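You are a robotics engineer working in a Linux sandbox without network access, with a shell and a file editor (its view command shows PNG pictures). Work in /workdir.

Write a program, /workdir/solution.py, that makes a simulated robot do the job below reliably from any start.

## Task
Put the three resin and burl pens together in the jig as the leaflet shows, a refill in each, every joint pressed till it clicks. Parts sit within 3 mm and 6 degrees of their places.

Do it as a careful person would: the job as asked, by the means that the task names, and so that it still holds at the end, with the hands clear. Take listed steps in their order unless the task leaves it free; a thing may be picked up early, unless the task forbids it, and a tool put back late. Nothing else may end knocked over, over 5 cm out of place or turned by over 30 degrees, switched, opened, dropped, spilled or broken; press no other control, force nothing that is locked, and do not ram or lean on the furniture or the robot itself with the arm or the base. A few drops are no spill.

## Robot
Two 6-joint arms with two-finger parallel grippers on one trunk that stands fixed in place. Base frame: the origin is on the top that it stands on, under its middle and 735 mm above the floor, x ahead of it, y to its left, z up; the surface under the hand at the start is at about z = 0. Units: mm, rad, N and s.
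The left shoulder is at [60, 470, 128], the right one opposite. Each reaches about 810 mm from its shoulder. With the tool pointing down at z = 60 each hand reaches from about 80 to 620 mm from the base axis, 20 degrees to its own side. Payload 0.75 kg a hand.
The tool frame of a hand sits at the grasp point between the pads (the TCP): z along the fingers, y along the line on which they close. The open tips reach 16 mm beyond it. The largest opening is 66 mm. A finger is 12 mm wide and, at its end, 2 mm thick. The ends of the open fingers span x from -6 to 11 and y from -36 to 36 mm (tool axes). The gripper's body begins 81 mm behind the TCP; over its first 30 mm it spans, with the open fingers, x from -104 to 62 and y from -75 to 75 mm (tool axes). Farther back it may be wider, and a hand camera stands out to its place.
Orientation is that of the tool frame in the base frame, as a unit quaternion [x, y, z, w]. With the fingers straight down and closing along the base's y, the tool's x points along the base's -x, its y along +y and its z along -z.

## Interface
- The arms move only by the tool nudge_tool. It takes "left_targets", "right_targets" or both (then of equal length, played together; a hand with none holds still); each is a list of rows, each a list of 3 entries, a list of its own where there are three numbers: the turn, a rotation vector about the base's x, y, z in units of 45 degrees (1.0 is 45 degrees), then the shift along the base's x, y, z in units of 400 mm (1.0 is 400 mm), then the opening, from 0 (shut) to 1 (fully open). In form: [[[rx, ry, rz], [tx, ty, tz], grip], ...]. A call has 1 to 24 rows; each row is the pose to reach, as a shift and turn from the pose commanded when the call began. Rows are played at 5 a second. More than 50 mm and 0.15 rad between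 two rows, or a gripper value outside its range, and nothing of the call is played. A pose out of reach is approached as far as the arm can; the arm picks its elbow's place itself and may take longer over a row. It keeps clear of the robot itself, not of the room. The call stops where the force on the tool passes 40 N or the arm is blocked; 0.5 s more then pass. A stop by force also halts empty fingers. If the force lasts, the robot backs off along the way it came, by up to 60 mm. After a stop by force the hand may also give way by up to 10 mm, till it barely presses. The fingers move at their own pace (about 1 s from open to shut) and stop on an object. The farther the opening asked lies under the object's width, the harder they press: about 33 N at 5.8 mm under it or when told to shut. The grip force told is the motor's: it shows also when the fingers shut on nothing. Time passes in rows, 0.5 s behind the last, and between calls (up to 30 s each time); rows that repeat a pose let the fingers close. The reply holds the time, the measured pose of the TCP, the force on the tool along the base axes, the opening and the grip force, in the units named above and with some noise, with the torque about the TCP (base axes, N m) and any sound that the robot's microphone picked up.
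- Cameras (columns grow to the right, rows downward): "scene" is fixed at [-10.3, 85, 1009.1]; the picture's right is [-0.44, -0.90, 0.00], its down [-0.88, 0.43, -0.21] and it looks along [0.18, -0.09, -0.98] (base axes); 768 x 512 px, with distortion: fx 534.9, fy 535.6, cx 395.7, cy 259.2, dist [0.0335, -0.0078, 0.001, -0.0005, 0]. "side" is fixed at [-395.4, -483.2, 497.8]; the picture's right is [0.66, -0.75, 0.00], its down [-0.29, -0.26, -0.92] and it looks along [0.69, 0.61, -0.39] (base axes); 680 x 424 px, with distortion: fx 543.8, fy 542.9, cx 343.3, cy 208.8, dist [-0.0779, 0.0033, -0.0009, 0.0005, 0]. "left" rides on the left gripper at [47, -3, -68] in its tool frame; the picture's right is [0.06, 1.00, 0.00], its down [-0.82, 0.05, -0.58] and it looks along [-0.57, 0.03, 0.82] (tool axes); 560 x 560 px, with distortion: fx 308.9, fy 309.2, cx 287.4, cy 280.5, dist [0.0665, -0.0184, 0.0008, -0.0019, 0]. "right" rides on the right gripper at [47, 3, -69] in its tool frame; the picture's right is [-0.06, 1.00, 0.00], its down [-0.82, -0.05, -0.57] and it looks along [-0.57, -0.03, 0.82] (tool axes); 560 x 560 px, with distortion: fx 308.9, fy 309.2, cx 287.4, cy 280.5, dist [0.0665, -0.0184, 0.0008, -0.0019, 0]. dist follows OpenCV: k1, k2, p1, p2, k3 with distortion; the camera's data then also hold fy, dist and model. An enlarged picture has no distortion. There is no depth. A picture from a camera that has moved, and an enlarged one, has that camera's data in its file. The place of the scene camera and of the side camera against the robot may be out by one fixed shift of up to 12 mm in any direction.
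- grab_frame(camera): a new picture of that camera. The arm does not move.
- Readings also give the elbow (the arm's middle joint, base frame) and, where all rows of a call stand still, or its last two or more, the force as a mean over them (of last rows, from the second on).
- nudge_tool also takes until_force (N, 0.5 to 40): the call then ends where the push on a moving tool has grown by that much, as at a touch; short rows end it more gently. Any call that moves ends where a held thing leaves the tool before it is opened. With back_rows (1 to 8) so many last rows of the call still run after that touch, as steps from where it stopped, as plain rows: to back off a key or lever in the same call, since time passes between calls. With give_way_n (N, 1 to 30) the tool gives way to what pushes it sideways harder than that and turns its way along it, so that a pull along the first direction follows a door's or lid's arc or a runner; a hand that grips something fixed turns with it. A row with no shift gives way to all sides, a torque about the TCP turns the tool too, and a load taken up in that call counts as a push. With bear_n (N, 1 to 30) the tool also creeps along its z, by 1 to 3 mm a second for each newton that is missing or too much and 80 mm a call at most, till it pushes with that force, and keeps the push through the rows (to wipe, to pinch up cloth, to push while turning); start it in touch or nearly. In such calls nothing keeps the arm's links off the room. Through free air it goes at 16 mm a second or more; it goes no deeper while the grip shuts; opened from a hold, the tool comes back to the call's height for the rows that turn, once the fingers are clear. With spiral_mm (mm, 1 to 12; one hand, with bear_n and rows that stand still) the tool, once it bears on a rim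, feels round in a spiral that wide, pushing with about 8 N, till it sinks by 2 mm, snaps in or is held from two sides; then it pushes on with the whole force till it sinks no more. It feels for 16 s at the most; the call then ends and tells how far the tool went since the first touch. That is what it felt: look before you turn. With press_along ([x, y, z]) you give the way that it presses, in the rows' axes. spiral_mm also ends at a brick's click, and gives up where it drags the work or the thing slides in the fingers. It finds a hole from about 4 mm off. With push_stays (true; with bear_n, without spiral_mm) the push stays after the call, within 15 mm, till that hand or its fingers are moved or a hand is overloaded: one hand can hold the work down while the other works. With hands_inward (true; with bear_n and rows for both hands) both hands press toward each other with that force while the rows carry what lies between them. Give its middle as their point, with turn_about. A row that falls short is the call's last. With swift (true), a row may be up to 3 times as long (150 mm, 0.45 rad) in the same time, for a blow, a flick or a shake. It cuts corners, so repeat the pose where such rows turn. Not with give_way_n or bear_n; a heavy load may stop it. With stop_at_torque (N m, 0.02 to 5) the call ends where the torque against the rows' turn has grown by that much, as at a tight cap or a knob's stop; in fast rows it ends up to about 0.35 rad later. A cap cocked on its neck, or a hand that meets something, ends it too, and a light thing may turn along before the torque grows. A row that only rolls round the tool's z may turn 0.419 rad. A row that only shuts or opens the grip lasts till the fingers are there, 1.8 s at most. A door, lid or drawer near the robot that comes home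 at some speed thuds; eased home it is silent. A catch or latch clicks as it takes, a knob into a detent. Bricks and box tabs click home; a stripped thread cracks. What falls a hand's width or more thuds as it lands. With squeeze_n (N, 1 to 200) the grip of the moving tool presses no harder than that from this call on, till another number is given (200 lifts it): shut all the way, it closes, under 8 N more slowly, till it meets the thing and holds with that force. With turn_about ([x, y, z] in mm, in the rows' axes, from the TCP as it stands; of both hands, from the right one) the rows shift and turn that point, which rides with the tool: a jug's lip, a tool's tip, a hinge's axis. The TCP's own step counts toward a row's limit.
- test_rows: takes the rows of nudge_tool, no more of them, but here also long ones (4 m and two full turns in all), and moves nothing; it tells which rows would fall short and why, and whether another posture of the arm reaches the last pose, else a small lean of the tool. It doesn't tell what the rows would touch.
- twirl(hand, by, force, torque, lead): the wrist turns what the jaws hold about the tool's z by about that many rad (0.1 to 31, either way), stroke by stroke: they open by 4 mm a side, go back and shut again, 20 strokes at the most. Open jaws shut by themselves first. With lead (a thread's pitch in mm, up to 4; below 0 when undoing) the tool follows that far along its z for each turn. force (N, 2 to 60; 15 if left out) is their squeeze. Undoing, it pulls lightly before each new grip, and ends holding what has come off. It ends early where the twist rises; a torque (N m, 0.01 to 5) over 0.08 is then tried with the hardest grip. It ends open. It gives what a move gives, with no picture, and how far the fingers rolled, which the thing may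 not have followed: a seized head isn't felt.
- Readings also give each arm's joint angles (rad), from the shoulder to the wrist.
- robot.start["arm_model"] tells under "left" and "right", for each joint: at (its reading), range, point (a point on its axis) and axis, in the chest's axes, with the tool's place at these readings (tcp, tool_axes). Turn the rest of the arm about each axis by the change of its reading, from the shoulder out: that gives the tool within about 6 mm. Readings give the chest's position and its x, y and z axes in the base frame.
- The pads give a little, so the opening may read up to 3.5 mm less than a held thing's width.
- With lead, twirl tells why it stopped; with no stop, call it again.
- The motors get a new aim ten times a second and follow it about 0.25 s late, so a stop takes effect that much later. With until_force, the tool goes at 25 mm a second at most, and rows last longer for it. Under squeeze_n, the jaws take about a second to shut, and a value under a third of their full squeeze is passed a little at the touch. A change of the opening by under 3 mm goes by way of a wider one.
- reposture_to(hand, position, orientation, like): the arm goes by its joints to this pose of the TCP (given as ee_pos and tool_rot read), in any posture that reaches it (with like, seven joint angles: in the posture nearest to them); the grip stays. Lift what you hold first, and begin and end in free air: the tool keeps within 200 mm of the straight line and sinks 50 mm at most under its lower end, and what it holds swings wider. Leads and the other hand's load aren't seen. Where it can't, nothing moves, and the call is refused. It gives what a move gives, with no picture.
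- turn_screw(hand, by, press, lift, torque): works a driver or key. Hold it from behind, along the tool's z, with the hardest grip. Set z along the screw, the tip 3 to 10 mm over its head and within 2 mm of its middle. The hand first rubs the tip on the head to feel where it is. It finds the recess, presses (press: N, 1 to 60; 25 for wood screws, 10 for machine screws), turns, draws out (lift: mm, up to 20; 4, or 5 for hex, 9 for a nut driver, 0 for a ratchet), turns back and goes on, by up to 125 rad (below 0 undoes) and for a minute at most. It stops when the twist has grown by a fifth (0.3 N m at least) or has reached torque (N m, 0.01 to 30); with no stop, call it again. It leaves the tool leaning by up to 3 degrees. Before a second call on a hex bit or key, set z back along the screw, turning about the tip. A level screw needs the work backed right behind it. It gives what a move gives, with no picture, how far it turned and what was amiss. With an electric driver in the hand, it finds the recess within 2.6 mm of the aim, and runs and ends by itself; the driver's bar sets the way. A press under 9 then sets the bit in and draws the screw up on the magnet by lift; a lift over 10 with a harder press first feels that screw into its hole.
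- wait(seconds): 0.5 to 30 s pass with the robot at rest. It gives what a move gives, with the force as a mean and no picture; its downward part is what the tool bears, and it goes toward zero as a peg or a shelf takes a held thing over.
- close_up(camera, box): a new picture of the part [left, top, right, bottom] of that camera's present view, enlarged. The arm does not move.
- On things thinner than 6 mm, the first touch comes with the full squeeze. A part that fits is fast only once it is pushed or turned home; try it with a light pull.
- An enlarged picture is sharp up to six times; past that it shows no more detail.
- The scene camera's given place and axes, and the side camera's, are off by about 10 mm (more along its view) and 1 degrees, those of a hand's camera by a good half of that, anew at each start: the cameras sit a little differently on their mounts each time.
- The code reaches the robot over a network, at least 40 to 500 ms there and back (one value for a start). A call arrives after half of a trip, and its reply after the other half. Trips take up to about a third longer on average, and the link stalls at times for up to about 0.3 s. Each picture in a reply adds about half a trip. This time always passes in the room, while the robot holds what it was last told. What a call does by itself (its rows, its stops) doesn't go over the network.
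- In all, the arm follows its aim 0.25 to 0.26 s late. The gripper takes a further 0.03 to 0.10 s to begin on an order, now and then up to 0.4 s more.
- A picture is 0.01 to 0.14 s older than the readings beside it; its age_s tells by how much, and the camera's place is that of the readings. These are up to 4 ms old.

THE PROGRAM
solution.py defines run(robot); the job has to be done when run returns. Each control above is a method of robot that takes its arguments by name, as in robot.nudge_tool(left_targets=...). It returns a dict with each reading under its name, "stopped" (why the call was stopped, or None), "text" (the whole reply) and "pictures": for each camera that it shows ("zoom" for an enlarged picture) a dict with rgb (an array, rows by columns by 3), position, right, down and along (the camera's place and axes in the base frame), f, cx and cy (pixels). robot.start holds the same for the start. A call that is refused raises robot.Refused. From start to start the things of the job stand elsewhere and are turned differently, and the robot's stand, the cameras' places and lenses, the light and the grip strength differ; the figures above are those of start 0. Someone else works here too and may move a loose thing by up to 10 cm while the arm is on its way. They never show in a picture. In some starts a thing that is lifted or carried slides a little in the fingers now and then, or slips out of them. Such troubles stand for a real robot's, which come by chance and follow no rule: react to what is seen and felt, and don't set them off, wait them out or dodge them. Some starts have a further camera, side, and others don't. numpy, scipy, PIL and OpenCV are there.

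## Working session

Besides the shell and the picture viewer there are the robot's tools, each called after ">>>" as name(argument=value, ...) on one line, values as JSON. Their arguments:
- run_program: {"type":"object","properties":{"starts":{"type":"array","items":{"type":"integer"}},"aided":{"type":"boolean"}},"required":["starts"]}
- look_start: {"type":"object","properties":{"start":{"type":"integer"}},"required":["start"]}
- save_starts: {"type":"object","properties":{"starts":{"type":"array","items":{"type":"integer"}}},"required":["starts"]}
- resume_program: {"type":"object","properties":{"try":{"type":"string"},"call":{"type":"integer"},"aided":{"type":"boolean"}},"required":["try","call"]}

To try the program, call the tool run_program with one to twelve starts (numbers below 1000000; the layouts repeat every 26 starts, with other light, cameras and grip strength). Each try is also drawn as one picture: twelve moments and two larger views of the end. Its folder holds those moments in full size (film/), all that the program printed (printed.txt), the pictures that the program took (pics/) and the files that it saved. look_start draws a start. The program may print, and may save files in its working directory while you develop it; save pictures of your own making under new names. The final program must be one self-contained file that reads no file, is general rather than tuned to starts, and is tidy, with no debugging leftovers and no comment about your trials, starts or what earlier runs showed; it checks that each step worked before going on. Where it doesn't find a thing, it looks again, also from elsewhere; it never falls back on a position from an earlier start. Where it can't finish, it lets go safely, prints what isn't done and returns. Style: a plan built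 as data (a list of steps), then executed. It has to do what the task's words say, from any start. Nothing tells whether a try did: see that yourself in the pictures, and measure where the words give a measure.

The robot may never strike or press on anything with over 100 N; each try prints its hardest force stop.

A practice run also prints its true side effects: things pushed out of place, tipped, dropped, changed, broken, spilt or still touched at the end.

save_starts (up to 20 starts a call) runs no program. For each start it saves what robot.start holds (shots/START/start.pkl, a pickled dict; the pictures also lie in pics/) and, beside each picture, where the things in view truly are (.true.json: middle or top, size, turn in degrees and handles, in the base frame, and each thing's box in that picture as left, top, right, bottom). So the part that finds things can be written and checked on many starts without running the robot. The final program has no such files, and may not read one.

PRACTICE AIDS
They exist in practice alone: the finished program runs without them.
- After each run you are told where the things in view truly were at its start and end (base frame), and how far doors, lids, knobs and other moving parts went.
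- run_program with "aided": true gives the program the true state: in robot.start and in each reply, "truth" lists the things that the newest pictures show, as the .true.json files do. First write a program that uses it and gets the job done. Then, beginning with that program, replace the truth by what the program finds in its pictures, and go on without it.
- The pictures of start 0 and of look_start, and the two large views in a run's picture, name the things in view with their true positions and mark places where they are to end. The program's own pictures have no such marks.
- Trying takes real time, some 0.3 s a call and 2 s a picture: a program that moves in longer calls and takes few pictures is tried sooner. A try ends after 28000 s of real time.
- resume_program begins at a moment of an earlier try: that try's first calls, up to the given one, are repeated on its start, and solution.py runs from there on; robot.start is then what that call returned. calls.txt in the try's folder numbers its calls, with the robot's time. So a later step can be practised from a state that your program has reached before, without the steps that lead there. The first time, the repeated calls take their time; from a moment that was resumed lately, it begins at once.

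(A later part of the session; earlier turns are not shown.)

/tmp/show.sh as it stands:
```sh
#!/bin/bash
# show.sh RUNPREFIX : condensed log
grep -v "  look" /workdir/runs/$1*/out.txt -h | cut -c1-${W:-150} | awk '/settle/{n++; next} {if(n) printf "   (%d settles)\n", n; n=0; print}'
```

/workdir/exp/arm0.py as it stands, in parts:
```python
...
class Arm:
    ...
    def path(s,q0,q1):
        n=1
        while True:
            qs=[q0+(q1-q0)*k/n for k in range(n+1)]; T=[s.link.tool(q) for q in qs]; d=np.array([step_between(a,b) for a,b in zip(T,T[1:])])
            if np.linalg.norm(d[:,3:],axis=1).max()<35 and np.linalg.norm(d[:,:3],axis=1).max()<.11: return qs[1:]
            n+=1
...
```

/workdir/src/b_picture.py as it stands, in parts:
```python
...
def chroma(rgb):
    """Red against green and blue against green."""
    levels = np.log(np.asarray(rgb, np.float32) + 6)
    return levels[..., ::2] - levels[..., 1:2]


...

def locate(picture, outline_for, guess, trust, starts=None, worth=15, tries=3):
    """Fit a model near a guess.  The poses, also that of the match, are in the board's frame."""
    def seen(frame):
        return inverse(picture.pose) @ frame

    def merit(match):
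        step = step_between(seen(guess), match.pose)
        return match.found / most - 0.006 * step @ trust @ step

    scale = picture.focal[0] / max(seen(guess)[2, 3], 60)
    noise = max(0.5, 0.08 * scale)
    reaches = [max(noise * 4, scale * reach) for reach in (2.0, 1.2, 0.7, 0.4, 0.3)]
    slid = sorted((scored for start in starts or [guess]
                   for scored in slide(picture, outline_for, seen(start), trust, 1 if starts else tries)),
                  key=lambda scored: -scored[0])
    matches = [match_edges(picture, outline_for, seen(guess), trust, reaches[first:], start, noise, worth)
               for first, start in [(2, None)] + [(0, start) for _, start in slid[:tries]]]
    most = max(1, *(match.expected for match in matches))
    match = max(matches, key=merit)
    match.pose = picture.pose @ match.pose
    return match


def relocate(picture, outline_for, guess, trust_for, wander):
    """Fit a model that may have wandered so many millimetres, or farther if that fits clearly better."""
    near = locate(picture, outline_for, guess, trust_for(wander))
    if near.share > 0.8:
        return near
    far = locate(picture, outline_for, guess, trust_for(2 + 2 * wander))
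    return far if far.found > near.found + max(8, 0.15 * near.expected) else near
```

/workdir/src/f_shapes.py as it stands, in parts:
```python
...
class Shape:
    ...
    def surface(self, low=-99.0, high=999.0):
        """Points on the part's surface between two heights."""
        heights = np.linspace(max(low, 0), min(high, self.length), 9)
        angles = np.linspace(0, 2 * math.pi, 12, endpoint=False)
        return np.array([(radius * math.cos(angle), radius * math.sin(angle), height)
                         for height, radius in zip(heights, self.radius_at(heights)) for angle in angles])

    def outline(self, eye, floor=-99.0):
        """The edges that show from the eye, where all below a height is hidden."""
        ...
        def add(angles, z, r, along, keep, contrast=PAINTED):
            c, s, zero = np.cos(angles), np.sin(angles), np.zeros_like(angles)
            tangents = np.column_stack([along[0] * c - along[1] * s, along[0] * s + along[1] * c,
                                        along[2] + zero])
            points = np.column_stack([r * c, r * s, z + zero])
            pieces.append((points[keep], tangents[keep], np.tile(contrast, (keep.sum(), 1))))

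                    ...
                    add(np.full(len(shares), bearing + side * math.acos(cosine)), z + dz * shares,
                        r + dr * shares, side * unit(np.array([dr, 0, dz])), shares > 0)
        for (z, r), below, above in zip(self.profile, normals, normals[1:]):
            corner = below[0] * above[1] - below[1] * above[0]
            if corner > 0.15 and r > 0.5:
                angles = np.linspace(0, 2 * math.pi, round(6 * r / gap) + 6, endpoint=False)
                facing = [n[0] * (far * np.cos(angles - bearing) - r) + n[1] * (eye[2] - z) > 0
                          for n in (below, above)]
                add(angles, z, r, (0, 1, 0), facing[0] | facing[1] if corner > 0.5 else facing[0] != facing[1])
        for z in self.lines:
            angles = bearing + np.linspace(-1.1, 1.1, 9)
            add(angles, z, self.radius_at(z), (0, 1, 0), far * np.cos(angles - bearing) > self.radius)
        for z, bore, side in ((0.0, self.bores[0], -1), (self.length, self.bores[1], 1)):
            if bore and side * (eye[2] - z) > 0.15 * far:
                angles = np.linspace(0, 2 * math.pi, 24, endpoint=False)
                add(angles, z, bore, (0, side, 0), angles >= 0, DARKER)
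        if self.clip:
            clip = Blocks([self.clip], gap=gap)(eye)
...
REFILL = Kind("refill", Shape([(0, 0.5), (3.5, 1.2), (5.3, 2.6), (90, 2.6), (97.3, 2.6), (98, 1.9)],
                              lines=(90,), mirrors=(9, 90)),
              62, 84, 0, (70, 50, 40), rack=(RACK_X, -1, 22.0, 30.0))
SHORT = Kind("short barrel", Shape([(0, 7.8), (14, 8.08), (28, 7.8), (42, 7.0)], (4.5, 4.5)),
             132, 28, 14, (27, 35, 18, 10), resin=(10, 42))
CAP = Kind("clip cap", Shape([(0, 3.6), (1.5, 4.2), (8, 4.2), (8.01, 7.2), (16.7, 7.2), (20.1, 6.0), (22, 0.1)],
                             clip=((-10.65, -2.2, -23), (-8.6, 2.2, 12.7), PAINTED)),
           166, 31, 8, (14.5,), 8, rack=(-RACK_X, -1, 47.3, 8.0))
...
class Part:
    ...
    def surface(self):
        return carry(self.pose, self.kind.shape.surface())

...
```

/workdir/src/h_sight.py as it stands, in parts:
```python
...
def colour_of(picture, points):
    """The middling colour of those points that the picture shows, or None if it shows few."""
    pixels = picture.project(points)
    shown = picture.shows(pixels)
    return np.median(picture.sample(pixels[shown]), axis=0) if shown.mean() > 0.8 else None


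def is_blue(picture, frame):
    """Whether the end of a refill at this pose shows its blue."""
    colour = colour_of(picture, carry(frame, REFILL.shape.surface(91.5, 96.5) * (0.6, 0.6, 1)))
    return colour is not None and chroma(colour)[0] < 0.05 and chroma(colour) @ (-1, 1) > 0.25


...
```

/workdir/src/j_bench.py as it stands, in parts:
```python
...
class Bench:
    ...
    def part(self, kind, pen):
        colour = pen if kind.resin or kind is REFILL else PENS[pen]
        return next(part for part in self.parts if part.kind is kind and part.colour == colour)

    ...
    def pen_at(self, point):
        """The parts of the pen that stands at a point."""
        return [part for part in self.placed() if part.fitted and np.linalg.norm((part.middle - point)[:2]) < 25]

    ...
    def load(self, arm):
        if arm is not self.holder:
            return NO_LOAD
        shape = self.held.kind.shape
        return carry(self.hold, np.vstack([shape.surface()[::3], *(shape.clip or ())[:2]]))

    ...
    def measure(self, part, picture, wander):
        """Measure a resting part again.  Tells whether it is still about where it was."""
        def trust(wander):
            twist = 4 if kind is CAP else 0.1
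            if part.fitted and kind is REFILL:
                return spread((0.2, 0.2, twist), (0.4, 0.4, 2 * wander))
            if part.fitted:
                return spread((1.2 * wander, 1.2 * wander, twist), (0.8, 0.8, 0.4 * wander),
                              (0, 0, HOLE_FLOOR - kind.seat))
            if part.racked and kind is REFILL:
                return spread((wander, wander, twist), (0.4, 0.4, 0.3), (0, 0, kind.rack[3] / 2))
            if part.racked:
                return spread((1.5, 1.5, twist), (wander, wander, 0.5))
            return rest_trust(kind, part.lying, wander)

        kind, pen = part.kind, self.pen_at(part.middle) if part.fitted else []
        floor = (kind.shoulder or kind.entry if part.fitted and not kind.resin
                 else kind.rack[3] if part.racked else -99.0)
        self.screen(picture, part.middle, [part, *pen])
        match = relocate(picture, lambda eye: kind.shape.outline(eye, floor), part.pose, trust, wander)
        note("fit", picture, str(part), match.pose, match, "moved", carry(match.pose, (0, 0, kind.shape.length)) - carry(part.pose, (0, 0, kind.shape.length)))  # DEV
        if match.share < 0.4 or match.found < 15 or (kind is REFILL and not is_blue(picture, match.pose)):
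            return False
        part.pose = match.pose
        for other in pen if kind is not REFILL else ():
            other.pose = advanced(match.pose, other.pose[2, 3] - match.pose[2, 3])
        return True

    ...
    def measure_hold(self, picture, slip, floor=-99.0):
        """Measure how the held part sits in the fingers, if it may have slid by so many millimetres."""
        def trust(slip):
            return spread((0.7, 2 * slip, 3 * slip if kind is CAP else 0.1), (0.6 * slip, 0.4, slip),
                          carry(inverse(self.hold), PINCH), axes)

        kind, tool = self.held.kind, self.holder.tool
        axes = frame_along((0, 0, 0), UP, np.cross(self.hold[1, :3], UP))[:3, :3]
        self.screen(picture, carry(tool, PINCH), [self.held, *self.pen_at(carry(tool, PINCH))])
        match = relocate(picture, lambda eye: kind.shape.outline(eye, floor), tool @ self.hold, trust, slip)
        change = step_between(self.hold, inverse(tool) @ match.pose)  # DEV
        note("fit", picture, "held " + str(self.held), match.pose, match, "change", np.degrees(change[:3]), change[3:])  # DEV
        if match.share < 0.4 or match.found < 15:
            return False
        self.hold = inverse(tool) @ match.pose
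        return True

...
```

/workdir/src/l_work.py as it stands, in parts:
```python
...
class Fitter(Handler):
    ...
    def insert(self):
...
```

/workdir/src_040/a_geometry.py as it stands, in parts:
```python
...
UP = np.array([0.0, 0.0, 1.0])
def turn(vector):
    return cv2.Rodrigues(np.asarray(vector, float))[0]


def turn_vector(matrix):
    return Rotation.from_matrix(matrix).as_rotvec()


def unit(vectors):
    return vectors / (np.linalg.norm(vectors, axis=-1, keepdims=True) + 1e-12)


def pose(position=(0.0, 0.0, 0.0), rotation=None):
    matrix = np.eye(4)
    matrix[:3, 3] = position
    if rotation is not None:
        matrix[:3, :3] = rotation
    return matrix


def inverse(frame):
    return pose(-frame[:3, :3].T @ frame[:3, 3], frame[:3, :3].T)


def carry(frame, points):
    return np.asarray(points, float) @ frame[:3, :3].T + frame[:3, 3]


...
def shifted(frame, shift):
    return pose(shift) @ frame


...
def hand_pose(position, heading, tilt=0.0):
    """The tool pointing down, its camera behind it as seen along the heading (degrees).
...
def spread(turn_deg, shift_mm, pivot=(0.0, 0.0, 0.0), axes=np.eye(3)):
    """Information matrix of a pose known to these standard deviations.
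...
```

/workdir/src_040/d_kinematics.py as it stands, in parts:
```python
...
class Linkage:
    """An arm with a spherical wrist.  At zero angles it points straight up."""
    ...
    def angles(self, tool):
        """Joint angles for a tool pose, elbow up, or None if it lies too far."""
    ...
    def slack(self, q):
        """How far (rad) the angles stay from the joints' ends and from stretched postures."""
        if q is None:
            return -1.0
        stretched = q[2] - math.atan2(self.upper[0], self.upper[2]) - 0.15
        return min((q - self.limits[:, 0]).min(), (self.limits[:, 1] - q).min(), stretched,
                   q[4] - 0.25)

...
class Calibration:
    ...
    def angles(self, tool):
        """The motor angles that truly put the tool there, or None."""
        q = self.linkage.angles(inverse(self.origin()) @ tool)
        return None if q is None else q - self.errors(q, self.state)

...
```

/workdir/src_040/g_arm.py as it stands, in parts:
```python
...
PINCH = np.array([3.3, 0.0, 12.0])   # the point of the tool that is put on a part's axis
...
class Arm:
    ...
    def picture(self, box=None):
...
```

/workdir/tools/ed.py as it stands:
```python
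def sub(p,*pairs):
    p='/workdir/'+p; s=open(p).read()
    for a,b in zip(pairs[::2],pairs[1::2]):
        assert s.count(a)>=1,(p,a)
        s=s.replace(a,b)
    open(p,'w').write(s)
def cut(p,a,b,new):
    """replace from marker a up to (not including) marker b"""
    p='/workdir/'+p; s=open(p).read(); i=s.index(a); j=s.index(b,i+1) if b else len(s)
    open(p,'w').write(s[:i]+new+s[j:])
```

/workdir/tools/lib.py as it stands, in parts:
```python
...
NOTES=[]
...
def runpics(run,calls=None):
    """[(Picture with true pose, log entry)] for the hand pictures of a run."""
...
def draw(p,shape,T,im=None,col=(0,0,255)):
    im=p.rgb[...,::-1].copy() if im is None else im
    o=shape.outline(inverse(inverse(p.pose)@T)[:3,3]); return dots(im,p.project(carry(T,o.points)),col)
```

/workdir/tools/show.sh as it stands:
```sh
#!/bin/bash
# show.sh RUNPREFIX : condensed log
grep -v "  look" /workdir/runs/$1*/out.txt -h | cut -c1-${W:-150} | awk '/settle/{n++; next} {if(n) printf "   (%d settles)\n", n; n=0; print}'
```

```bash
cd /workdir && python3 tools/ov.py 042 -s400 -c4 419 421 427 431 433 r421 r433 r427; tools/show.sh 042 | sed -n '/checkpoint 458/,/checkpoint 501/p' | cut -c1-130;  tools/show.sh 042 | sed -n '/checkpoint 587/,/checkpoint 668/p' | cut -c1-130
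```

```text
== checkpoint 458 teal short barrel fit cpu 8
   take teal short barrel right (35, 0, 0) roll -30 cost 0.63
   fit 462 teal short barrel 115/128 [-104.7 -240.1   18.3] axis [ 0.1 -0. ] moved [ 0.2 -0.1  0.2]
   fit 464 teal short barrel 109/128 [-104.8 -240.    18.6] axis [0.1 0. ] moved [-0.1  0.1  0.2]
   ! call 465 ["right hand out of reach, approached as far as the arm can: row 6 (row 6: the arm would meet the robot's body; shor
   ! call 467 ["right hand out of reach, approached as far as the arm can: row 3 (row 3: the arm would meet the robot's body; shor
   (1 settles)
   ! call 469 ["right hand out of reach, approached as far as the arm can: row 12 (row 12: the arm would meet the robot's body; sh
   ! call 471 ["right hand out of reach, approached as far as the arm can: row 1 (row 1: the arm would meet the robot's body; shor
   (1 settles)
   ! call 473 ["right hand out of reach, approached as far as the arm can: row 10 (row 10: the arm would meet the robot's body; sh
   (1 settles)
   ! call 475 ["right hand out of reach, approached as far as the arm can: row 11 (row 11: the arm would meet the robot's body; sh
   (1 settles)
   ! call 477 ["right hand out of reach, approached as far as the arm can: row 9 (row 9: the arm would meet the robot's body; shor
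   (1 settles)
   ! call 479 ["right hand out of reach, approached as far as the arm can: row 3 (row 3: the arm would meet the robot's body; shor
   (1 settles)
   ! call 481 ["right hand out of reach, approached as far as the arm can: row 3 (row 3: the arm would meet the robot's body; shor
   (1 settles)
   ! call 483 ["right hand out of reach, approached as far as the arm can: row 2 (row 2: the arm would meet the robot's body; shor
   (1 settles)
   ! call 485 ["right hand out of reach, approached as far as the arm can: row 2 (row 2: the arm would meet the robot's body; shor
   (2 settles)
   ! call 488 ["right hand out of reach, approached as far as the arm can: row 6 (row 6: the arm would meet the robot's body; shor
   (1 settles)
   ! call 490 ["right hand out of reach, approached as far as the arm can: row 2 (row 2: the arm would meet the robot's body; shor
   (1 settles)
   ! call 492 ["right hand out of reach, approached as far as the arm can: row 2 (row 2: the arm would meet the robot's body; shor
   (1 settles)
   ! call 494 ["right hand out of reach, approached as far as the arm can: row 2 (row 2: the arm would meet the robot's body; shor
   (1 settles)
   ! call 496 ["right hand out of reach, approached as far as the arm can: row 2 (row 2: the arm would meet the robot's body; shor
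   (1 settles)
   ! call 498 ["right hand out of reach, approached as far as the arm can: row 2 (row 2: the arm would meet the robot's body; shor
   width 13.6 hold error [-3.2 -5.2  6.5]
== checkpoint 501 teal short barrel held cpu 9
== checkpoint 587 purple short barrel held cpu 14
   put roll 50 cost 0.0
   fit 590 held purple short barrel 67/79 [ 28.9 -93.1 219.6] axis [-7.8 -9.1] change [-0.3 -0.   0. ] [-0.1 -0.2 -0.3]
   fit 590 jig 179/188 [-0.   0.2 -0.1] axis [-0. -0.] 0.0
   fit 591 black band 139/182 [-19.2 -62.  111.3] axis [ 0.1 -0.2] moved [-1.1 -1.   0.2]
   put roll 50 cost 0.0
   fit 593 held purple short barrel 73/79 [-17.8 -61.4 183. ] axis [0.1 0. ] change [ 0.  0. -0.] [ 0.   0.  -0.1]
   fit 593 black band 99/197 [-19.2 -62.2 111.4] axis [ 0.2 -0.2] moved [ 0.1 -0.3  0.1]
   aim 5.7 23.6 
   (2 settles)
   fit 596 held purple short barrel 65/79 [-20.2 -63.5 165. ] axis [0.3 0.4] change [0.1 0.1 0. ] [-0.  0. -0.]
   fit 596 black band 78/105 [-18.8 -62.  111.4] axis [ 0.3 -0.2] moved [0.5 0.2 0. ]
   aim 1.5 5.7 
   (2 settles)
   fit 598 held purple short barrel 67/80 [-18.7 -61.8 165.3] axis [-0.  0.] change [-0. -0. -0.] [ 0.  0. -0.]
   fit 598 black band 95/142 [-19.2 -62.1 111.4] axis [ 0.1 -0.2] moved [-0.6 -0.1  0. ]
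   aim 1.3 5.9 
   dip [ 3.2  1.8 -7.1]
   fit 600 held purple short barrel 36/79 [-16.6 -60.  151.8] axis [1.6 1.5] change [ 0.4 -0.1 -0. ] [-0.3  0.6 -0.4]
   fit 600 black band 65/125 [-19.2 -62.5 111.3] axis [ 0.1 -0.4] moved [ 0.  -0.5 -0.1]
   aim 4.2 6.5 askew
   (2 settles)
   fit 603 held purple short barrel 33/79 [-19.3 -62.9 150.3] axis [0.2 0.7] change [-0.1  0.  -0. ] [-0.  -0.  -0.1]
   fit 603 black band 67/108 [-20.6 -64.5 111.3] axis [-0.6 -1.3] moved [-1.8 -2.6 -0.1]
   aim 3.3 4.9 
   (10 settles)
   fit 613 held purple short barrel 42/82 [-21.  -65.1 146.9] axis [4.7 5. ] change [0.7 5.7 0. ] [-0.  -0.1 -1.5]
   fit 613 black band 67/96 [-21.9 -66.1 111.2] axis [-1.2 -2.1] moved [-1.7 -2.1 -0.1]
   aim 2.9 1.6 askew
   (12 settles)
   fit 626 held purple short barrel 43/82 [-22.9 -67.5 150. ] axis [0.7 0.8] change [0.4 0.4 0. ] [-0.2  0.3 -0.1]
   fit 626 black band 54/105 [-22.7 -67.1 111.1] axis [-1.7 -2.7] moved [-1.  -1.4 -0.1]
   aim 1.8 4.8 
   (6 settles)
   fit 632 held purple short barrel 42/82 [-24.2 -68.8 149.1] axis [0.9 1.3] change [-0.   0.1 -0. ] [-0.  -0.  -0.1]
   fit 632 black band 57/100 [-23.4 -68.  111.1] axis [-2.1 -3.2] moved [-1.  -1.2 -0.1]
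   aim 1.5 4.0 
   (3 settles)
   dip [ 0.3 -0.3 -2.4]
   bear 3 [-4.  -7.6 10.4] [1.  1.8] [-0.9 -7.9  7.5  2.8 -2.8 -1.2] 13.9
   bear 6 [-4.4 -7.2 10.3] [0.9 1.5] [-1.1 -4.2  4.   0.6  1.3 -1.2] 13.9
   bear 9 [-5.3 -7.9  8.6] [1.1 1.7] [-1.5 -4.7 -0.7  0.4  2.3 -1.2] 13.9
   bear 12 [-2.9 -3.8  3.6] [1.  1.2] [  0.7  -8.1 -10.4   0.3  -7.5   3.7] 13.9
   bear 14 [-1.8 -2.3  1. ] [0.7 0.8] [ 0.5 -6.8 -3.5 -0.  -7.8  4.1] 13.9
   bear 16 [-1.2 -1.7 -0.2] [0.4 0.5] [ 0.6 -3.7 -1.1 -0.1 -7.2  2.3] 13.9
   ! call 642 ['heard: snap'] None
   bear 18 [-1.6 -1.8 -2.4] [0.4 0.4] [ 0.2 -2.5 -6.3 -0.3 -1.9  0.4] 13.9
   bear 20 [-0.6 -0.8 -3.5] [0.2 0.2] [ 0.4 -0.9 -4.4 -0.3  1.4 -0.4] 13.9
   bear 18 [-0.7 -0.8 -3.6] [0.2 0.2] [ 0.2 -0.2 -1.4 -0.4 -2.7 -0.3] 13.9
   bear 3 [-0.   1.3 -3.4] [-0.  -0.3] [-0.1 -0.1 -0.9 -3.6  5.2 -0.3] 13.9
   ! call 646 ['heard: pop'] None
   bear 0 [-0.8  0.4 -3.5] [ 0.2 -0.1] [-0.1 -0.2 -1.1 -3.6  0.6 -0.3] 13.9
   ! call 647 ['heard: snap'] None
   bear 20 [-2.7 -0.9 -4.3] [0.6 0.2] [-0.3 -0.3 -3.3 -5.7 -6.  -0.3] 13.9
   bear 22 [-3.1 -0.9 -4.9] [0.7 0.2] [ 0.1  0.1 -3.  -7.5 -7.5  0.7] 13.9
   bear 20 [-2.1 -0.9 -5.2] [0.4 0.2] [-0.4  0.1 -2.5 -3.8 -5.2 -0.2] 13.9
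   bear 3 [-0.4 -0.4 -4.7] [-0.   0.1] [-1.5  1.1 -1.3  1.7 -0.7 -0.2] 13.9
   bear 0 [-0.6 -0.  -4.6] [ 0. -0.] [-1.2  1.1 -2.3 -0.1  1.3 -2.2] 13.9
   (1 settles)
   fit 654 purple short barrel 100/122 [-24.2 -64.6 131.5] axis [-3.3 -1.4] moved [-7.6 -3.9 -0.6]
   stands [-7.6 -3.9 -0.6] 0.0
   take purple short barrel right (27, 0, 0) roll 30 cost 0.06
   fit 659 purple short barrel 105/128 [-23.8 -64.1 131.4] axis [-3.6 -1.7] moved [ 0.2  0.3 -0.1]
   fit 661 purple short barrel 107/127 [-24.  -64.  131.3] axis [-3.7 -1.8] moved [-0.3  0.  -0. ]
   (1 settles)
   width 14.6 hold error [0.8 0.3 0.9]
   (2 settles)
   fit 668 purple short barrel 112/128 [-19.6 -62.1 131.7] axis [-0.4 -0.1] moved [-0.8 -0.5 -0.3]
   stands [-0.8 -0.5 -0.3] 0.0
== checkpoint 668 gold clip cap fit cpu 18
```

View /workdir/view/m.png

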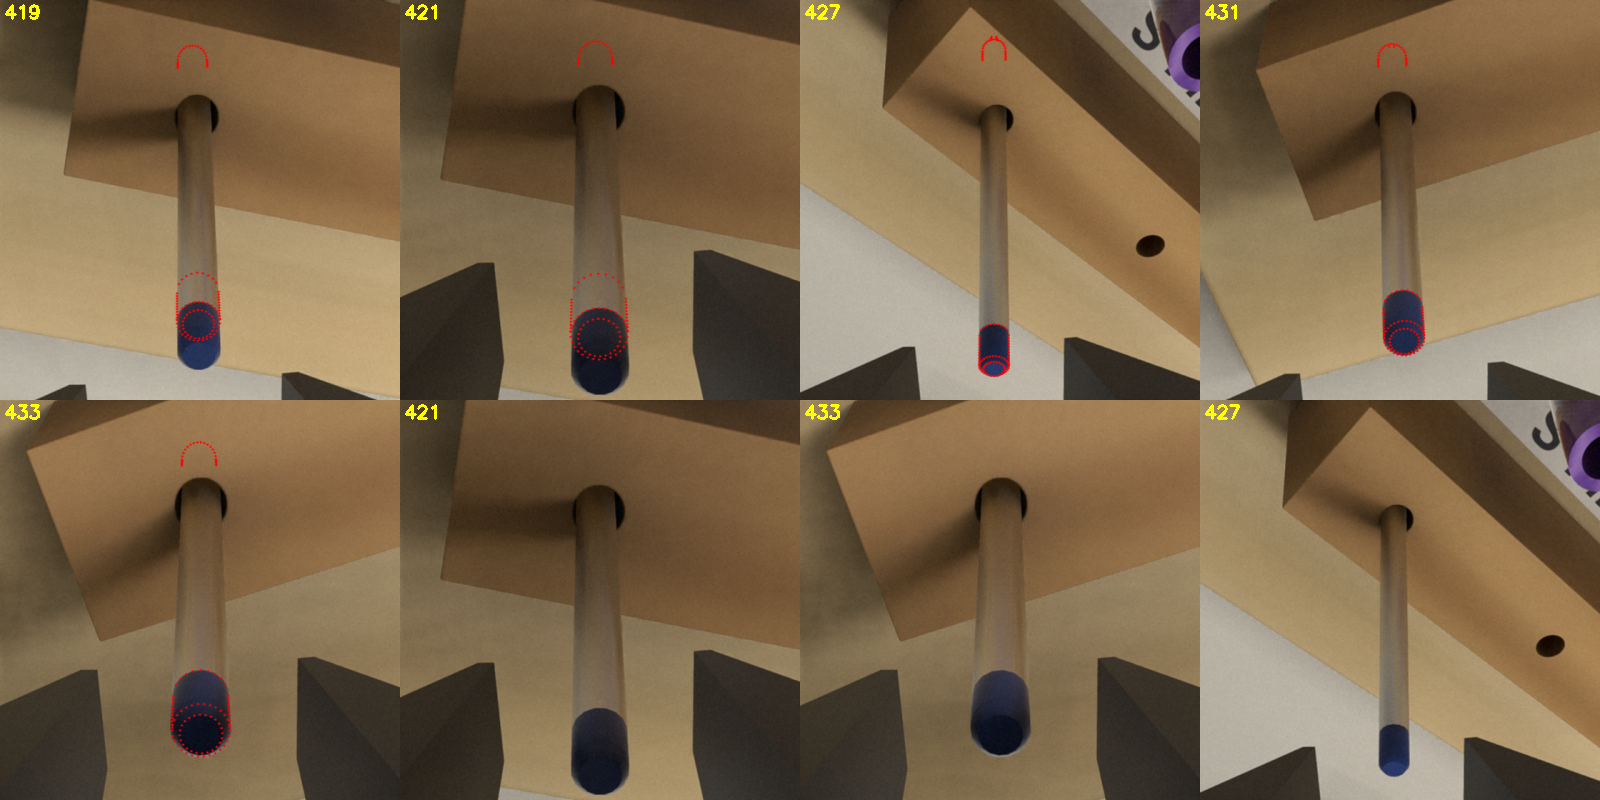

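```bash
cd /workdir && python3 tools/ov.py 042 -s400 -c4 598 600 603 613 r598 r600 r603 r613; grep "! call 46[579]" runs/042_start1/out.txt | cut -c1-700; python3 - <<'EOF'
import pickle,numpy as np
np.set_printoptions(precision=2,suppress=True)
for e in pickle.load(open('/workdir/runs/042_start1/log.pkl','rb')):
    if e['kind']=='move' and e['call'] in (463,465,469,498): print(e['call'],e['cmd'],e['q'],e['tool'][:3,3]); print(e['text'][:420].replace('\n',' | '))
EOF
```

```text
   ! call 465 ["right hand out of reach, approached as far as the arm can: row 6 (row 6: the arm would meet the robot's body; short by 4.0 mm and 0.0 rad)"] None
   ! call 467 ["right hand out of reach, approached as far as the arm can: row 3 (row 3: the arm would meet the robot's body; short by 4.0 mm and 0.0 rad)"] None
   ! call 469 ["right hand out of reach, approached as far as the arm can: row 12 (row 12: the arm would meet the robot's body; short by 3.0 mm and 0.017 rad)"] None
463 [ 0.43 -0.67  2.6  -0.06  1.21  0.97] [ 0.43 -0.67  2.61 -0.06  1.21  0.97] [-101.99 -241.79   93.1 ]
time: 870.4 | left_ee_pos: [297.1, 529.8, 354.1] | left_tool_rot: [-0.123, 0.985, 0.014, 0.119] | left_ft_force: [-0.2, -0.8, -0.5] | left_ft_torque: [0.01, 0.01, -0.01] | left_width: 66.0 | left_grip_force: 0.0 | left_joint angles: [-0.248, -0.449, 0.0, 1.593, 0.002, 1.756, 0.002] | left_elbow: [-14.0, 450.9, 424.1] | right_ee_pos: [191.5, -422.4, 92.6] | right_tool_rot: [0.258, 0.966, -0.024, 0.016] | right_ft_force: [2.5, -0.4, -0.8] | r
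465 [ 0.43 -0.62  2.66 -0.06  1.09  0.97] [ 0.43 -0.64  2.64 -0.06  1.15  0.97] [-102.26 -241.76   80.54]
time: 872.7 | left_ee_pos: [297.1, 529.8, 354.1] | left_tool_rot: [-0.123, 0.985, 0.014, 0.119] | left_ft_force: [0.9, 0.2, -0.8] | left_ft_torque: [-0.03, 0.02, -0.01] | left_width: 66.0 | left_grip_force: 0.1 | left_joint angles: [-0.248, -0.449, 0.0, 1.593, 0.002, 1.756, 0.002] | left_elbow: [-14.0, 450.9, 424.1] | right_ee_pos: [191.2, -422.0, 79.9] | right_tool_rot: [0.256, 0.966, -0.024, 0.015] | right_ft_force: [-0.9, 0.8, 2.1] | rig
469 [ 0.43 -0.55  2.64 -0.06  1.14  0.97] [ 0.43 -0.61  2.64 -0.06  1.14  0.98] [-101.72 -241.88   75.22]
time: 879.1 | left_ee_pos: [297.1, 529.8, 354.1] | left_tool_rot: [-0.123, 0.985, 0.014, 0.119] | left_ft_force: [0.9, -1.2, 0.9] | left_ft_torque: [0.01, -0.01, -0.06] | left_width: 66.0 | left_grip_force: 0.0 | left_joint angles: [-0.248, -0.449, 0.0, 1.593, 0.002, 1.756, 0.002] | left_elbow: [-14.0, 450.9, 424.1] | right_ee_pos: [191.5, -422.1, 74.8] | right_tool_rot: [0.256, 0.966, -0.031, 0.006] | right_ft_force: [0.3, 1.0, 1.0] | righ
498 [ 0.43 -0.61  2.68 -0.06  1.07  0.97] [ 0.43 -0.52  2.66 -0.06  1.05  0.97] [ -95.   -238.22   58.64]
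time: 917.9 | left_ee_pos: [297.1, 529.8, 354.1] | left_tool_rot: [-0.123, 0.985, 0.014, 0.119] | left_ft_force: [0.7, -0.2, -0.3] | left_ft_torque: [-0.01, -0.01, -0.02] | left_width: 66.0 | left_grip_force: 0.1 | left_joint angles: [-0.248, -0.449, 0.0, 1.593, 0.002, 1.756, 0.002] | left_elbow: [-14.0, 450.9, 424.1] | right_ee_pos: [198.1, -417.8, 57.9] | right_tool_rot: [0.253, 0.967, -0.034, 0.001] | right_ft_force: [2.6, 0.1, 0.7] | ri
```

View /workdir/view/m.png

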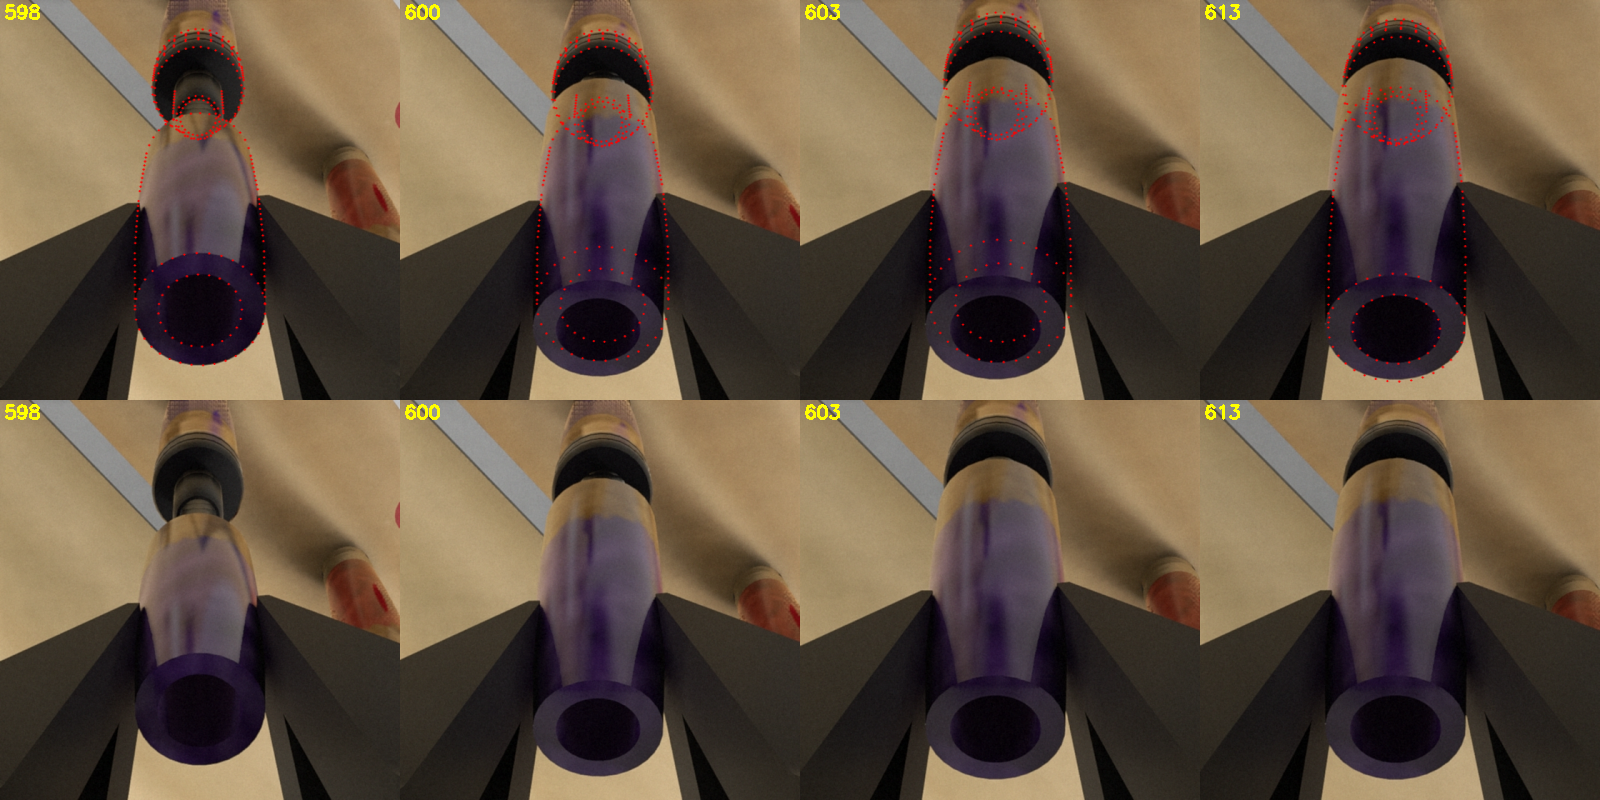

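```bash
cd /workdir && python3 - <<'EOF'
import sys; sys.path.insert(0,'tools')
from ed import *
B='src/b_picture.py'
sub(B,'''def locate(picture, outline_for, guess, trust, starts=None, worth=15, tries=3):
    """Fit a model near a guess.  The poses, also that of the match, are in the board's frame."""''',
'''def locate(picture, outline_for, guess, trust, starts=None, worth=15, tries=3, likely=lambda frame: True):
    """Fit a model near a guess.  The poses, also that of the match, are in the board's frame."""''',
'''        return match.found / most - 0.006 * step @ trust @ step
''','''        return match.found / most - 0.006 * step @ trust @ step + 0.3 * likely(picture.pose @ match.pose)
''')
cut(B,'def relocate(',None,'''def relocate(picture, outline_for, guess, trust_for, wander, far_starts=None, likely=lambda frame: True):
    """Fit a model that may have wandered so many millimetres, or farther if that fits clearly better."""
    near = locate(picture, outline_for, guess, trust_for(wander), likely=likely)
    if near.share > 0.8 and likely(near.pose):
        return near
    far = locate(picture, outline_for, guess, trust_for(3 + wander), far_starts, tries=5, likely=likely)
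    return far if far.found > near.found + max(8, 0.15 * near.expected) or not likely(near.pose) else near


''')
J='src/j_bench.py'
sub(J,'''        match = relocate(picture, lambda eye: kind.shape.outline(eye, floor), part.pose, trust, wander)
''','''        match = relocate(picture, lambda eye: kind.shape.outline(eye, floor), part.pose, trust, wander, likely=likely)
''','''        if match.share < 0.4 or match.found < 15 or (kind is REFILL and not is_blue(picture, match.pose)):
''','''        if match.share < 0.4 or match.found < 15 or not likely(match.pose):
''','''        kind, pen = part.kind, self.pen_at(part.middle) if part.fitted else []
''','''        def likely(frame):
            return kind is not REFILL or is_blue(picture, frame)

        kind, pen = part.kind, self.pen_at(part.middle) if part.fitted else []
''','''        match = relocate(picture, lambda eye: kind.shape.outline(eye, floor), tool @ self.hold, trust, slip)
''','''        swung = [tool @ pose(PINCH, turn((0, angle, 0))) @ pose(UP * slid - PINCH) @ self.hold
                 for angle in np.radians(np.arange(-24, 25, 3)) for slid in (-4, 0, 4)]
        match = relocate(picture, lambda eye: kind.shape.outline(eye, floor), tool @ self.hold, trust, slip, swung)
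''','''spread((0.7, 2 * slip, 3 * slip if kind is CAP else 0.1), (0.6 * slip, 0.4, slip),''','''spread((0.7, 2.5 * slip, 3 * slip if kind is CAP else 0.1), (0.6 * slip, 0.4, slip),''')
F='src/f_shapes.py'
sub(F,'''                add(angles, z, r, (0, 1, 0), facing[0] | facing[1] if corner > 0.5 else facing[0] != facing[1])
''','''                crease = corner > 0.5 and r > 3
                add(angles, z, r, (0, 1, 0), facing[0] | facing[1] if crease else facing[0] != facing[1])
''')
sub('src/h_sight.py','''    colour = colour_of(picture, carry(frame, REFILL.shape.surface(91.5, 96.5) * (0.6, 0.6, 1)))
    return colour is not None and chroma(colour)[0] < 0.05 and chroma(colour) @ (-1, 1) > 0.25
''','''    toward = unit(carry(inverse(frame), picture.pose[:3, 3]) * (1, 1, 0))
    colours = [colour_of(picture, carry(frame, 0.4 * REFILL.shape.surface(95, 95) * (1, 1, 0) + spot))
               for spot in (1.8 * toward + 92.5 * UP, 97 * UP - 0.5 * toward)]
    return all(colour is not None and chroma(colour)[0] < 0.05 and chroma(colour) @ (-1, 1) > 0.2
               for colour in colours)
''')
EOF
cat > tools/t9.py <<'EOF'
import sys; sys.path.insert(0,'/workdir/tools')
from lib import *
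import time
def fake(tool,hold,kind):
    b=object.__new__(Bench); b.parts=[]; b.held=Part(kind,'x'); b.hold=hold
    class A: pass
    b.holder=A(); b.holder.tool=tool; return b
P={e['call']:(p,e) for p,e in runpics('042_start1',{598,600,603,613,419,421,427,431,433,350,378,384,385,414,415})}
hold=inverse(P[598][1]['tool'])@P[598][1]['fits'][0][1]
ims=[]
for c in (598,600,603):
    p,e=P[c]; b=fake(e['tool'],hold,SHORT); t=time.time(); print(b.measure_hold(p,0.6),time.time()-t,NOTES[-1][4].found,NOTES[-1][4].expected,NOTES[-1][5:]); ims.append(draw(p,SHORT.shape,e['tool']@b.hold))
for c in (419,421,427,431,433):
    p,e=P[c]; b=fake(e['tool'],hold,SHORT); b.held=None; part=Part(REFILL,'x',pose((73,-264,22)),racked=True); print(b.measure(part,p,2),NOTES[-1][4].found,NOTES[-1][4].expected,NOTES[-1][5:]); ims.append(draw(p,REFILL.shape,part.pose))
ims=[cv2.resize(i,(400,400)) for i in ims]
cv2.imwrite('/workdir/view/m.png',np.vstack([np.hstack(ims[:4]),np.hstack(ims[4:])]))
EOF
python3 tools/t9.py
cat > exp/body.py <<'EOF'
def run(robot):
    import pickle
    rng=np.random.default_rng(0); link=Linkage(robot.start['arm_model']['right'],robot.start['chest position'])
    start=pose(robot.start['right_ee_pos'],Rotation.from_quat(robot.start['right_tool_rot']).as_matrix()); out=[]
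    while len(out)<500:
        if len(out)%5<3:
            a=math.radians(rng.uniform(-20,90)); c=link.shoulder*(1,1,0); r=rng.uniform(95,210)
        else:
            a=math.radians(rng.uniform(-80,30)); c=np.zeros(3); r=rng.uniform(75,210)
        o=np.array([math.cos(a),math.sin(a),0]); T=hand_pose(c+r*o+UP*rng.uniform(10,90 if rng.random()<.7 else 220),rng.uniform(-150,150),rng.choice([0,0,0,12,24,36]))
        q=link.angles(T); H=shifted(T,o*110+UP*60)
        if link.slack(q)<0.04 or link.slack(link.angles(H))<0.04: continue
        rows=[[(turn_vector(t[:3,:3]@start[:3,:3].T)/(math.pi/4)).tolist(),((t-start)[:3,3]/400).tolist(),0.45] for t in (H,T)]
        try: txt=robot.test_rows(right_targets=rows)['text']
        except robot.Refused as e: txt='REFUSED '+str(e)
        out.append((T,q,txt))
    pickle.dump(out,open('body.pkl','wb')); print(out[0][2][:600])
EOF
python3 tools/mk.py exp/body.py
```

```text
True 0.03636956214904785 67 80 ('change', array([-0.,  0., -0.]), array([ 0.01, -0.  , -0.01]))
True 0.2688169479370117 77 85 ('change', array([ 1.25, 10.25, -0.  ]), array([-5.21,  0.6 ,  1.04]))
True 0.2439260482788086 79 86 ('change', array([ 1.11, 10.25, -0.  ]), array([-5.22,  0.53,  1.07]))
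True 35 46 ('moved', array([ 2.5 , -0.24,  0.03]))
True 26 46 ('moved', array([ 1.1 , -0.75,  0.11]))
True 38 46 ('moved', array([ 2.43, -0.44,  0.06]))
True 34 46 ('moved', array([ 2.52, -0.47,  0.04]))
True 27 47 ('moved', array([ 2.39, -0.28,  0.03]))
```

View /workdir/view/m.png

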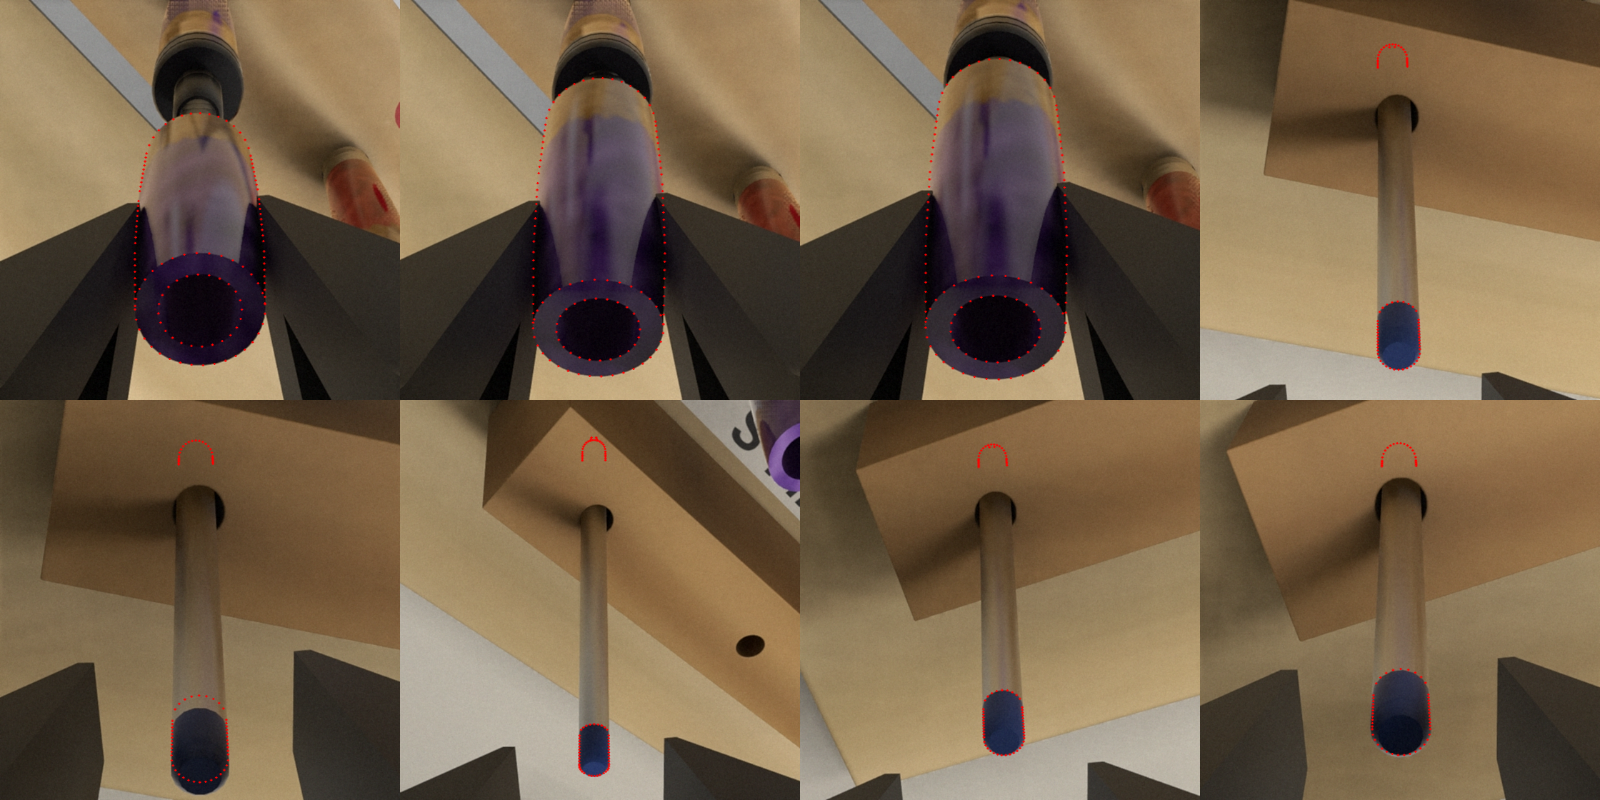

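>>> resume_program(try="040_start1", call=0)

```text
refused: call: 1 to 423 in that try
```

>>> resume_program(try="040_start1", call=1)

```text
start 1: the program ran to its end; ended at 129 s after 500 calls; force stops 0; side effects: none; picture: runs/043_start1/film.png
truly, at the start (base frame, mm): gold nib middle [217.0, -15.0, 41.0], turned -90.0 degrees; ink refill middle [363.0, -336.0, 71.0], turned -90.0 degrees; silver nib middle [217.0, 37.0, 41.0], turned -90.0 degrees; ink refill middle [364.0, -388.0, 71.0], turned -90.0 degrees; black nib middle [217.0, 89.0, 41.0], turned -90.0 degrees; ink refill middle [364.0, -439.0, 71.0], turned -90.0 degrees; long teal barrel middle [361.0, -237.0, 47.0], turned -101.0 degrees; gold band middle [363.0, 89.0, 38.0], turned -90.0 degrees; short teal barrel middle [185.0, -415.0, 39.0], turned -96.0 degrees; gold clip cap middle [215.0, -387.0, 46.0], turned -90.0 degrees; long red barrel middle [427.0, 114.0, 47.0], turned 81.0 degrees; silver band middle [363.0, -15.0, 38.0], turned -90.0 degrees; short red barrel middle [400.0, -71.0, 39.0], turned 71.0 degrees; silver clip cap middle [215.0, -439.0, 46.0], turned -90.0 degrees; long purple barrel middle [379.0, 162.0, 29.0], turned -177.0 degrees; black band middle [363.0, 37.0, 38.0], turned -90.0 degrees
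truly, at the end (base frame, mm): gold nib middle [217.0, -15.0, 41.0], turned -90.0 degrees; ink refill middle [363.0, -336.0, 71.0], turned -90.0 degrees; silver nib middle [217.0, 37.0, 41.0], turned -90.0 degrees; ink refill middle [364.0, -388.0, 71.0], turned -90.0 degrees; black nib middle [217.0, 89.0, 41.0], turned -90.0 degrees; ink refill middle [364.0, -439.0, 71.0], turned -90.0 degrees; long teal barrel middle [361.0, -237.0, 47.0], turned -101.0 degrees; gold band middle [363.0, 89.0, 38.0], turned -90.0 degrees; short teal barrel middle [185.0, -415.0, 39.0], turned -96.0 degrees; gold clip cap middle [215.0, -387.0, 46.0], turned -90.0 degrees; long red barrel middle [427.0, 114.0, 47.0], turned 81.0 degrees; silver band middle [363.0, -15.0, 38.0], turned -90.0 degrees; short red barrel middle [400.0, -71.0, 39.0], turned 71.0 degrees; silver clip cap middle [215.0, -439.0, 46.0], turned -90.0 degrees; long purple barrel middle [379.0, 162.0, 29.0], turned -177.0 degrees; black band middle [363.0, 37.0, 38.0], turned -90.0 degrees
right hand would fall short: row 2 (row 2: the arm would meet the robot's body; short by 55.0 mm and 0.0 rad; no clear posture reaches the last pose from here)
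```

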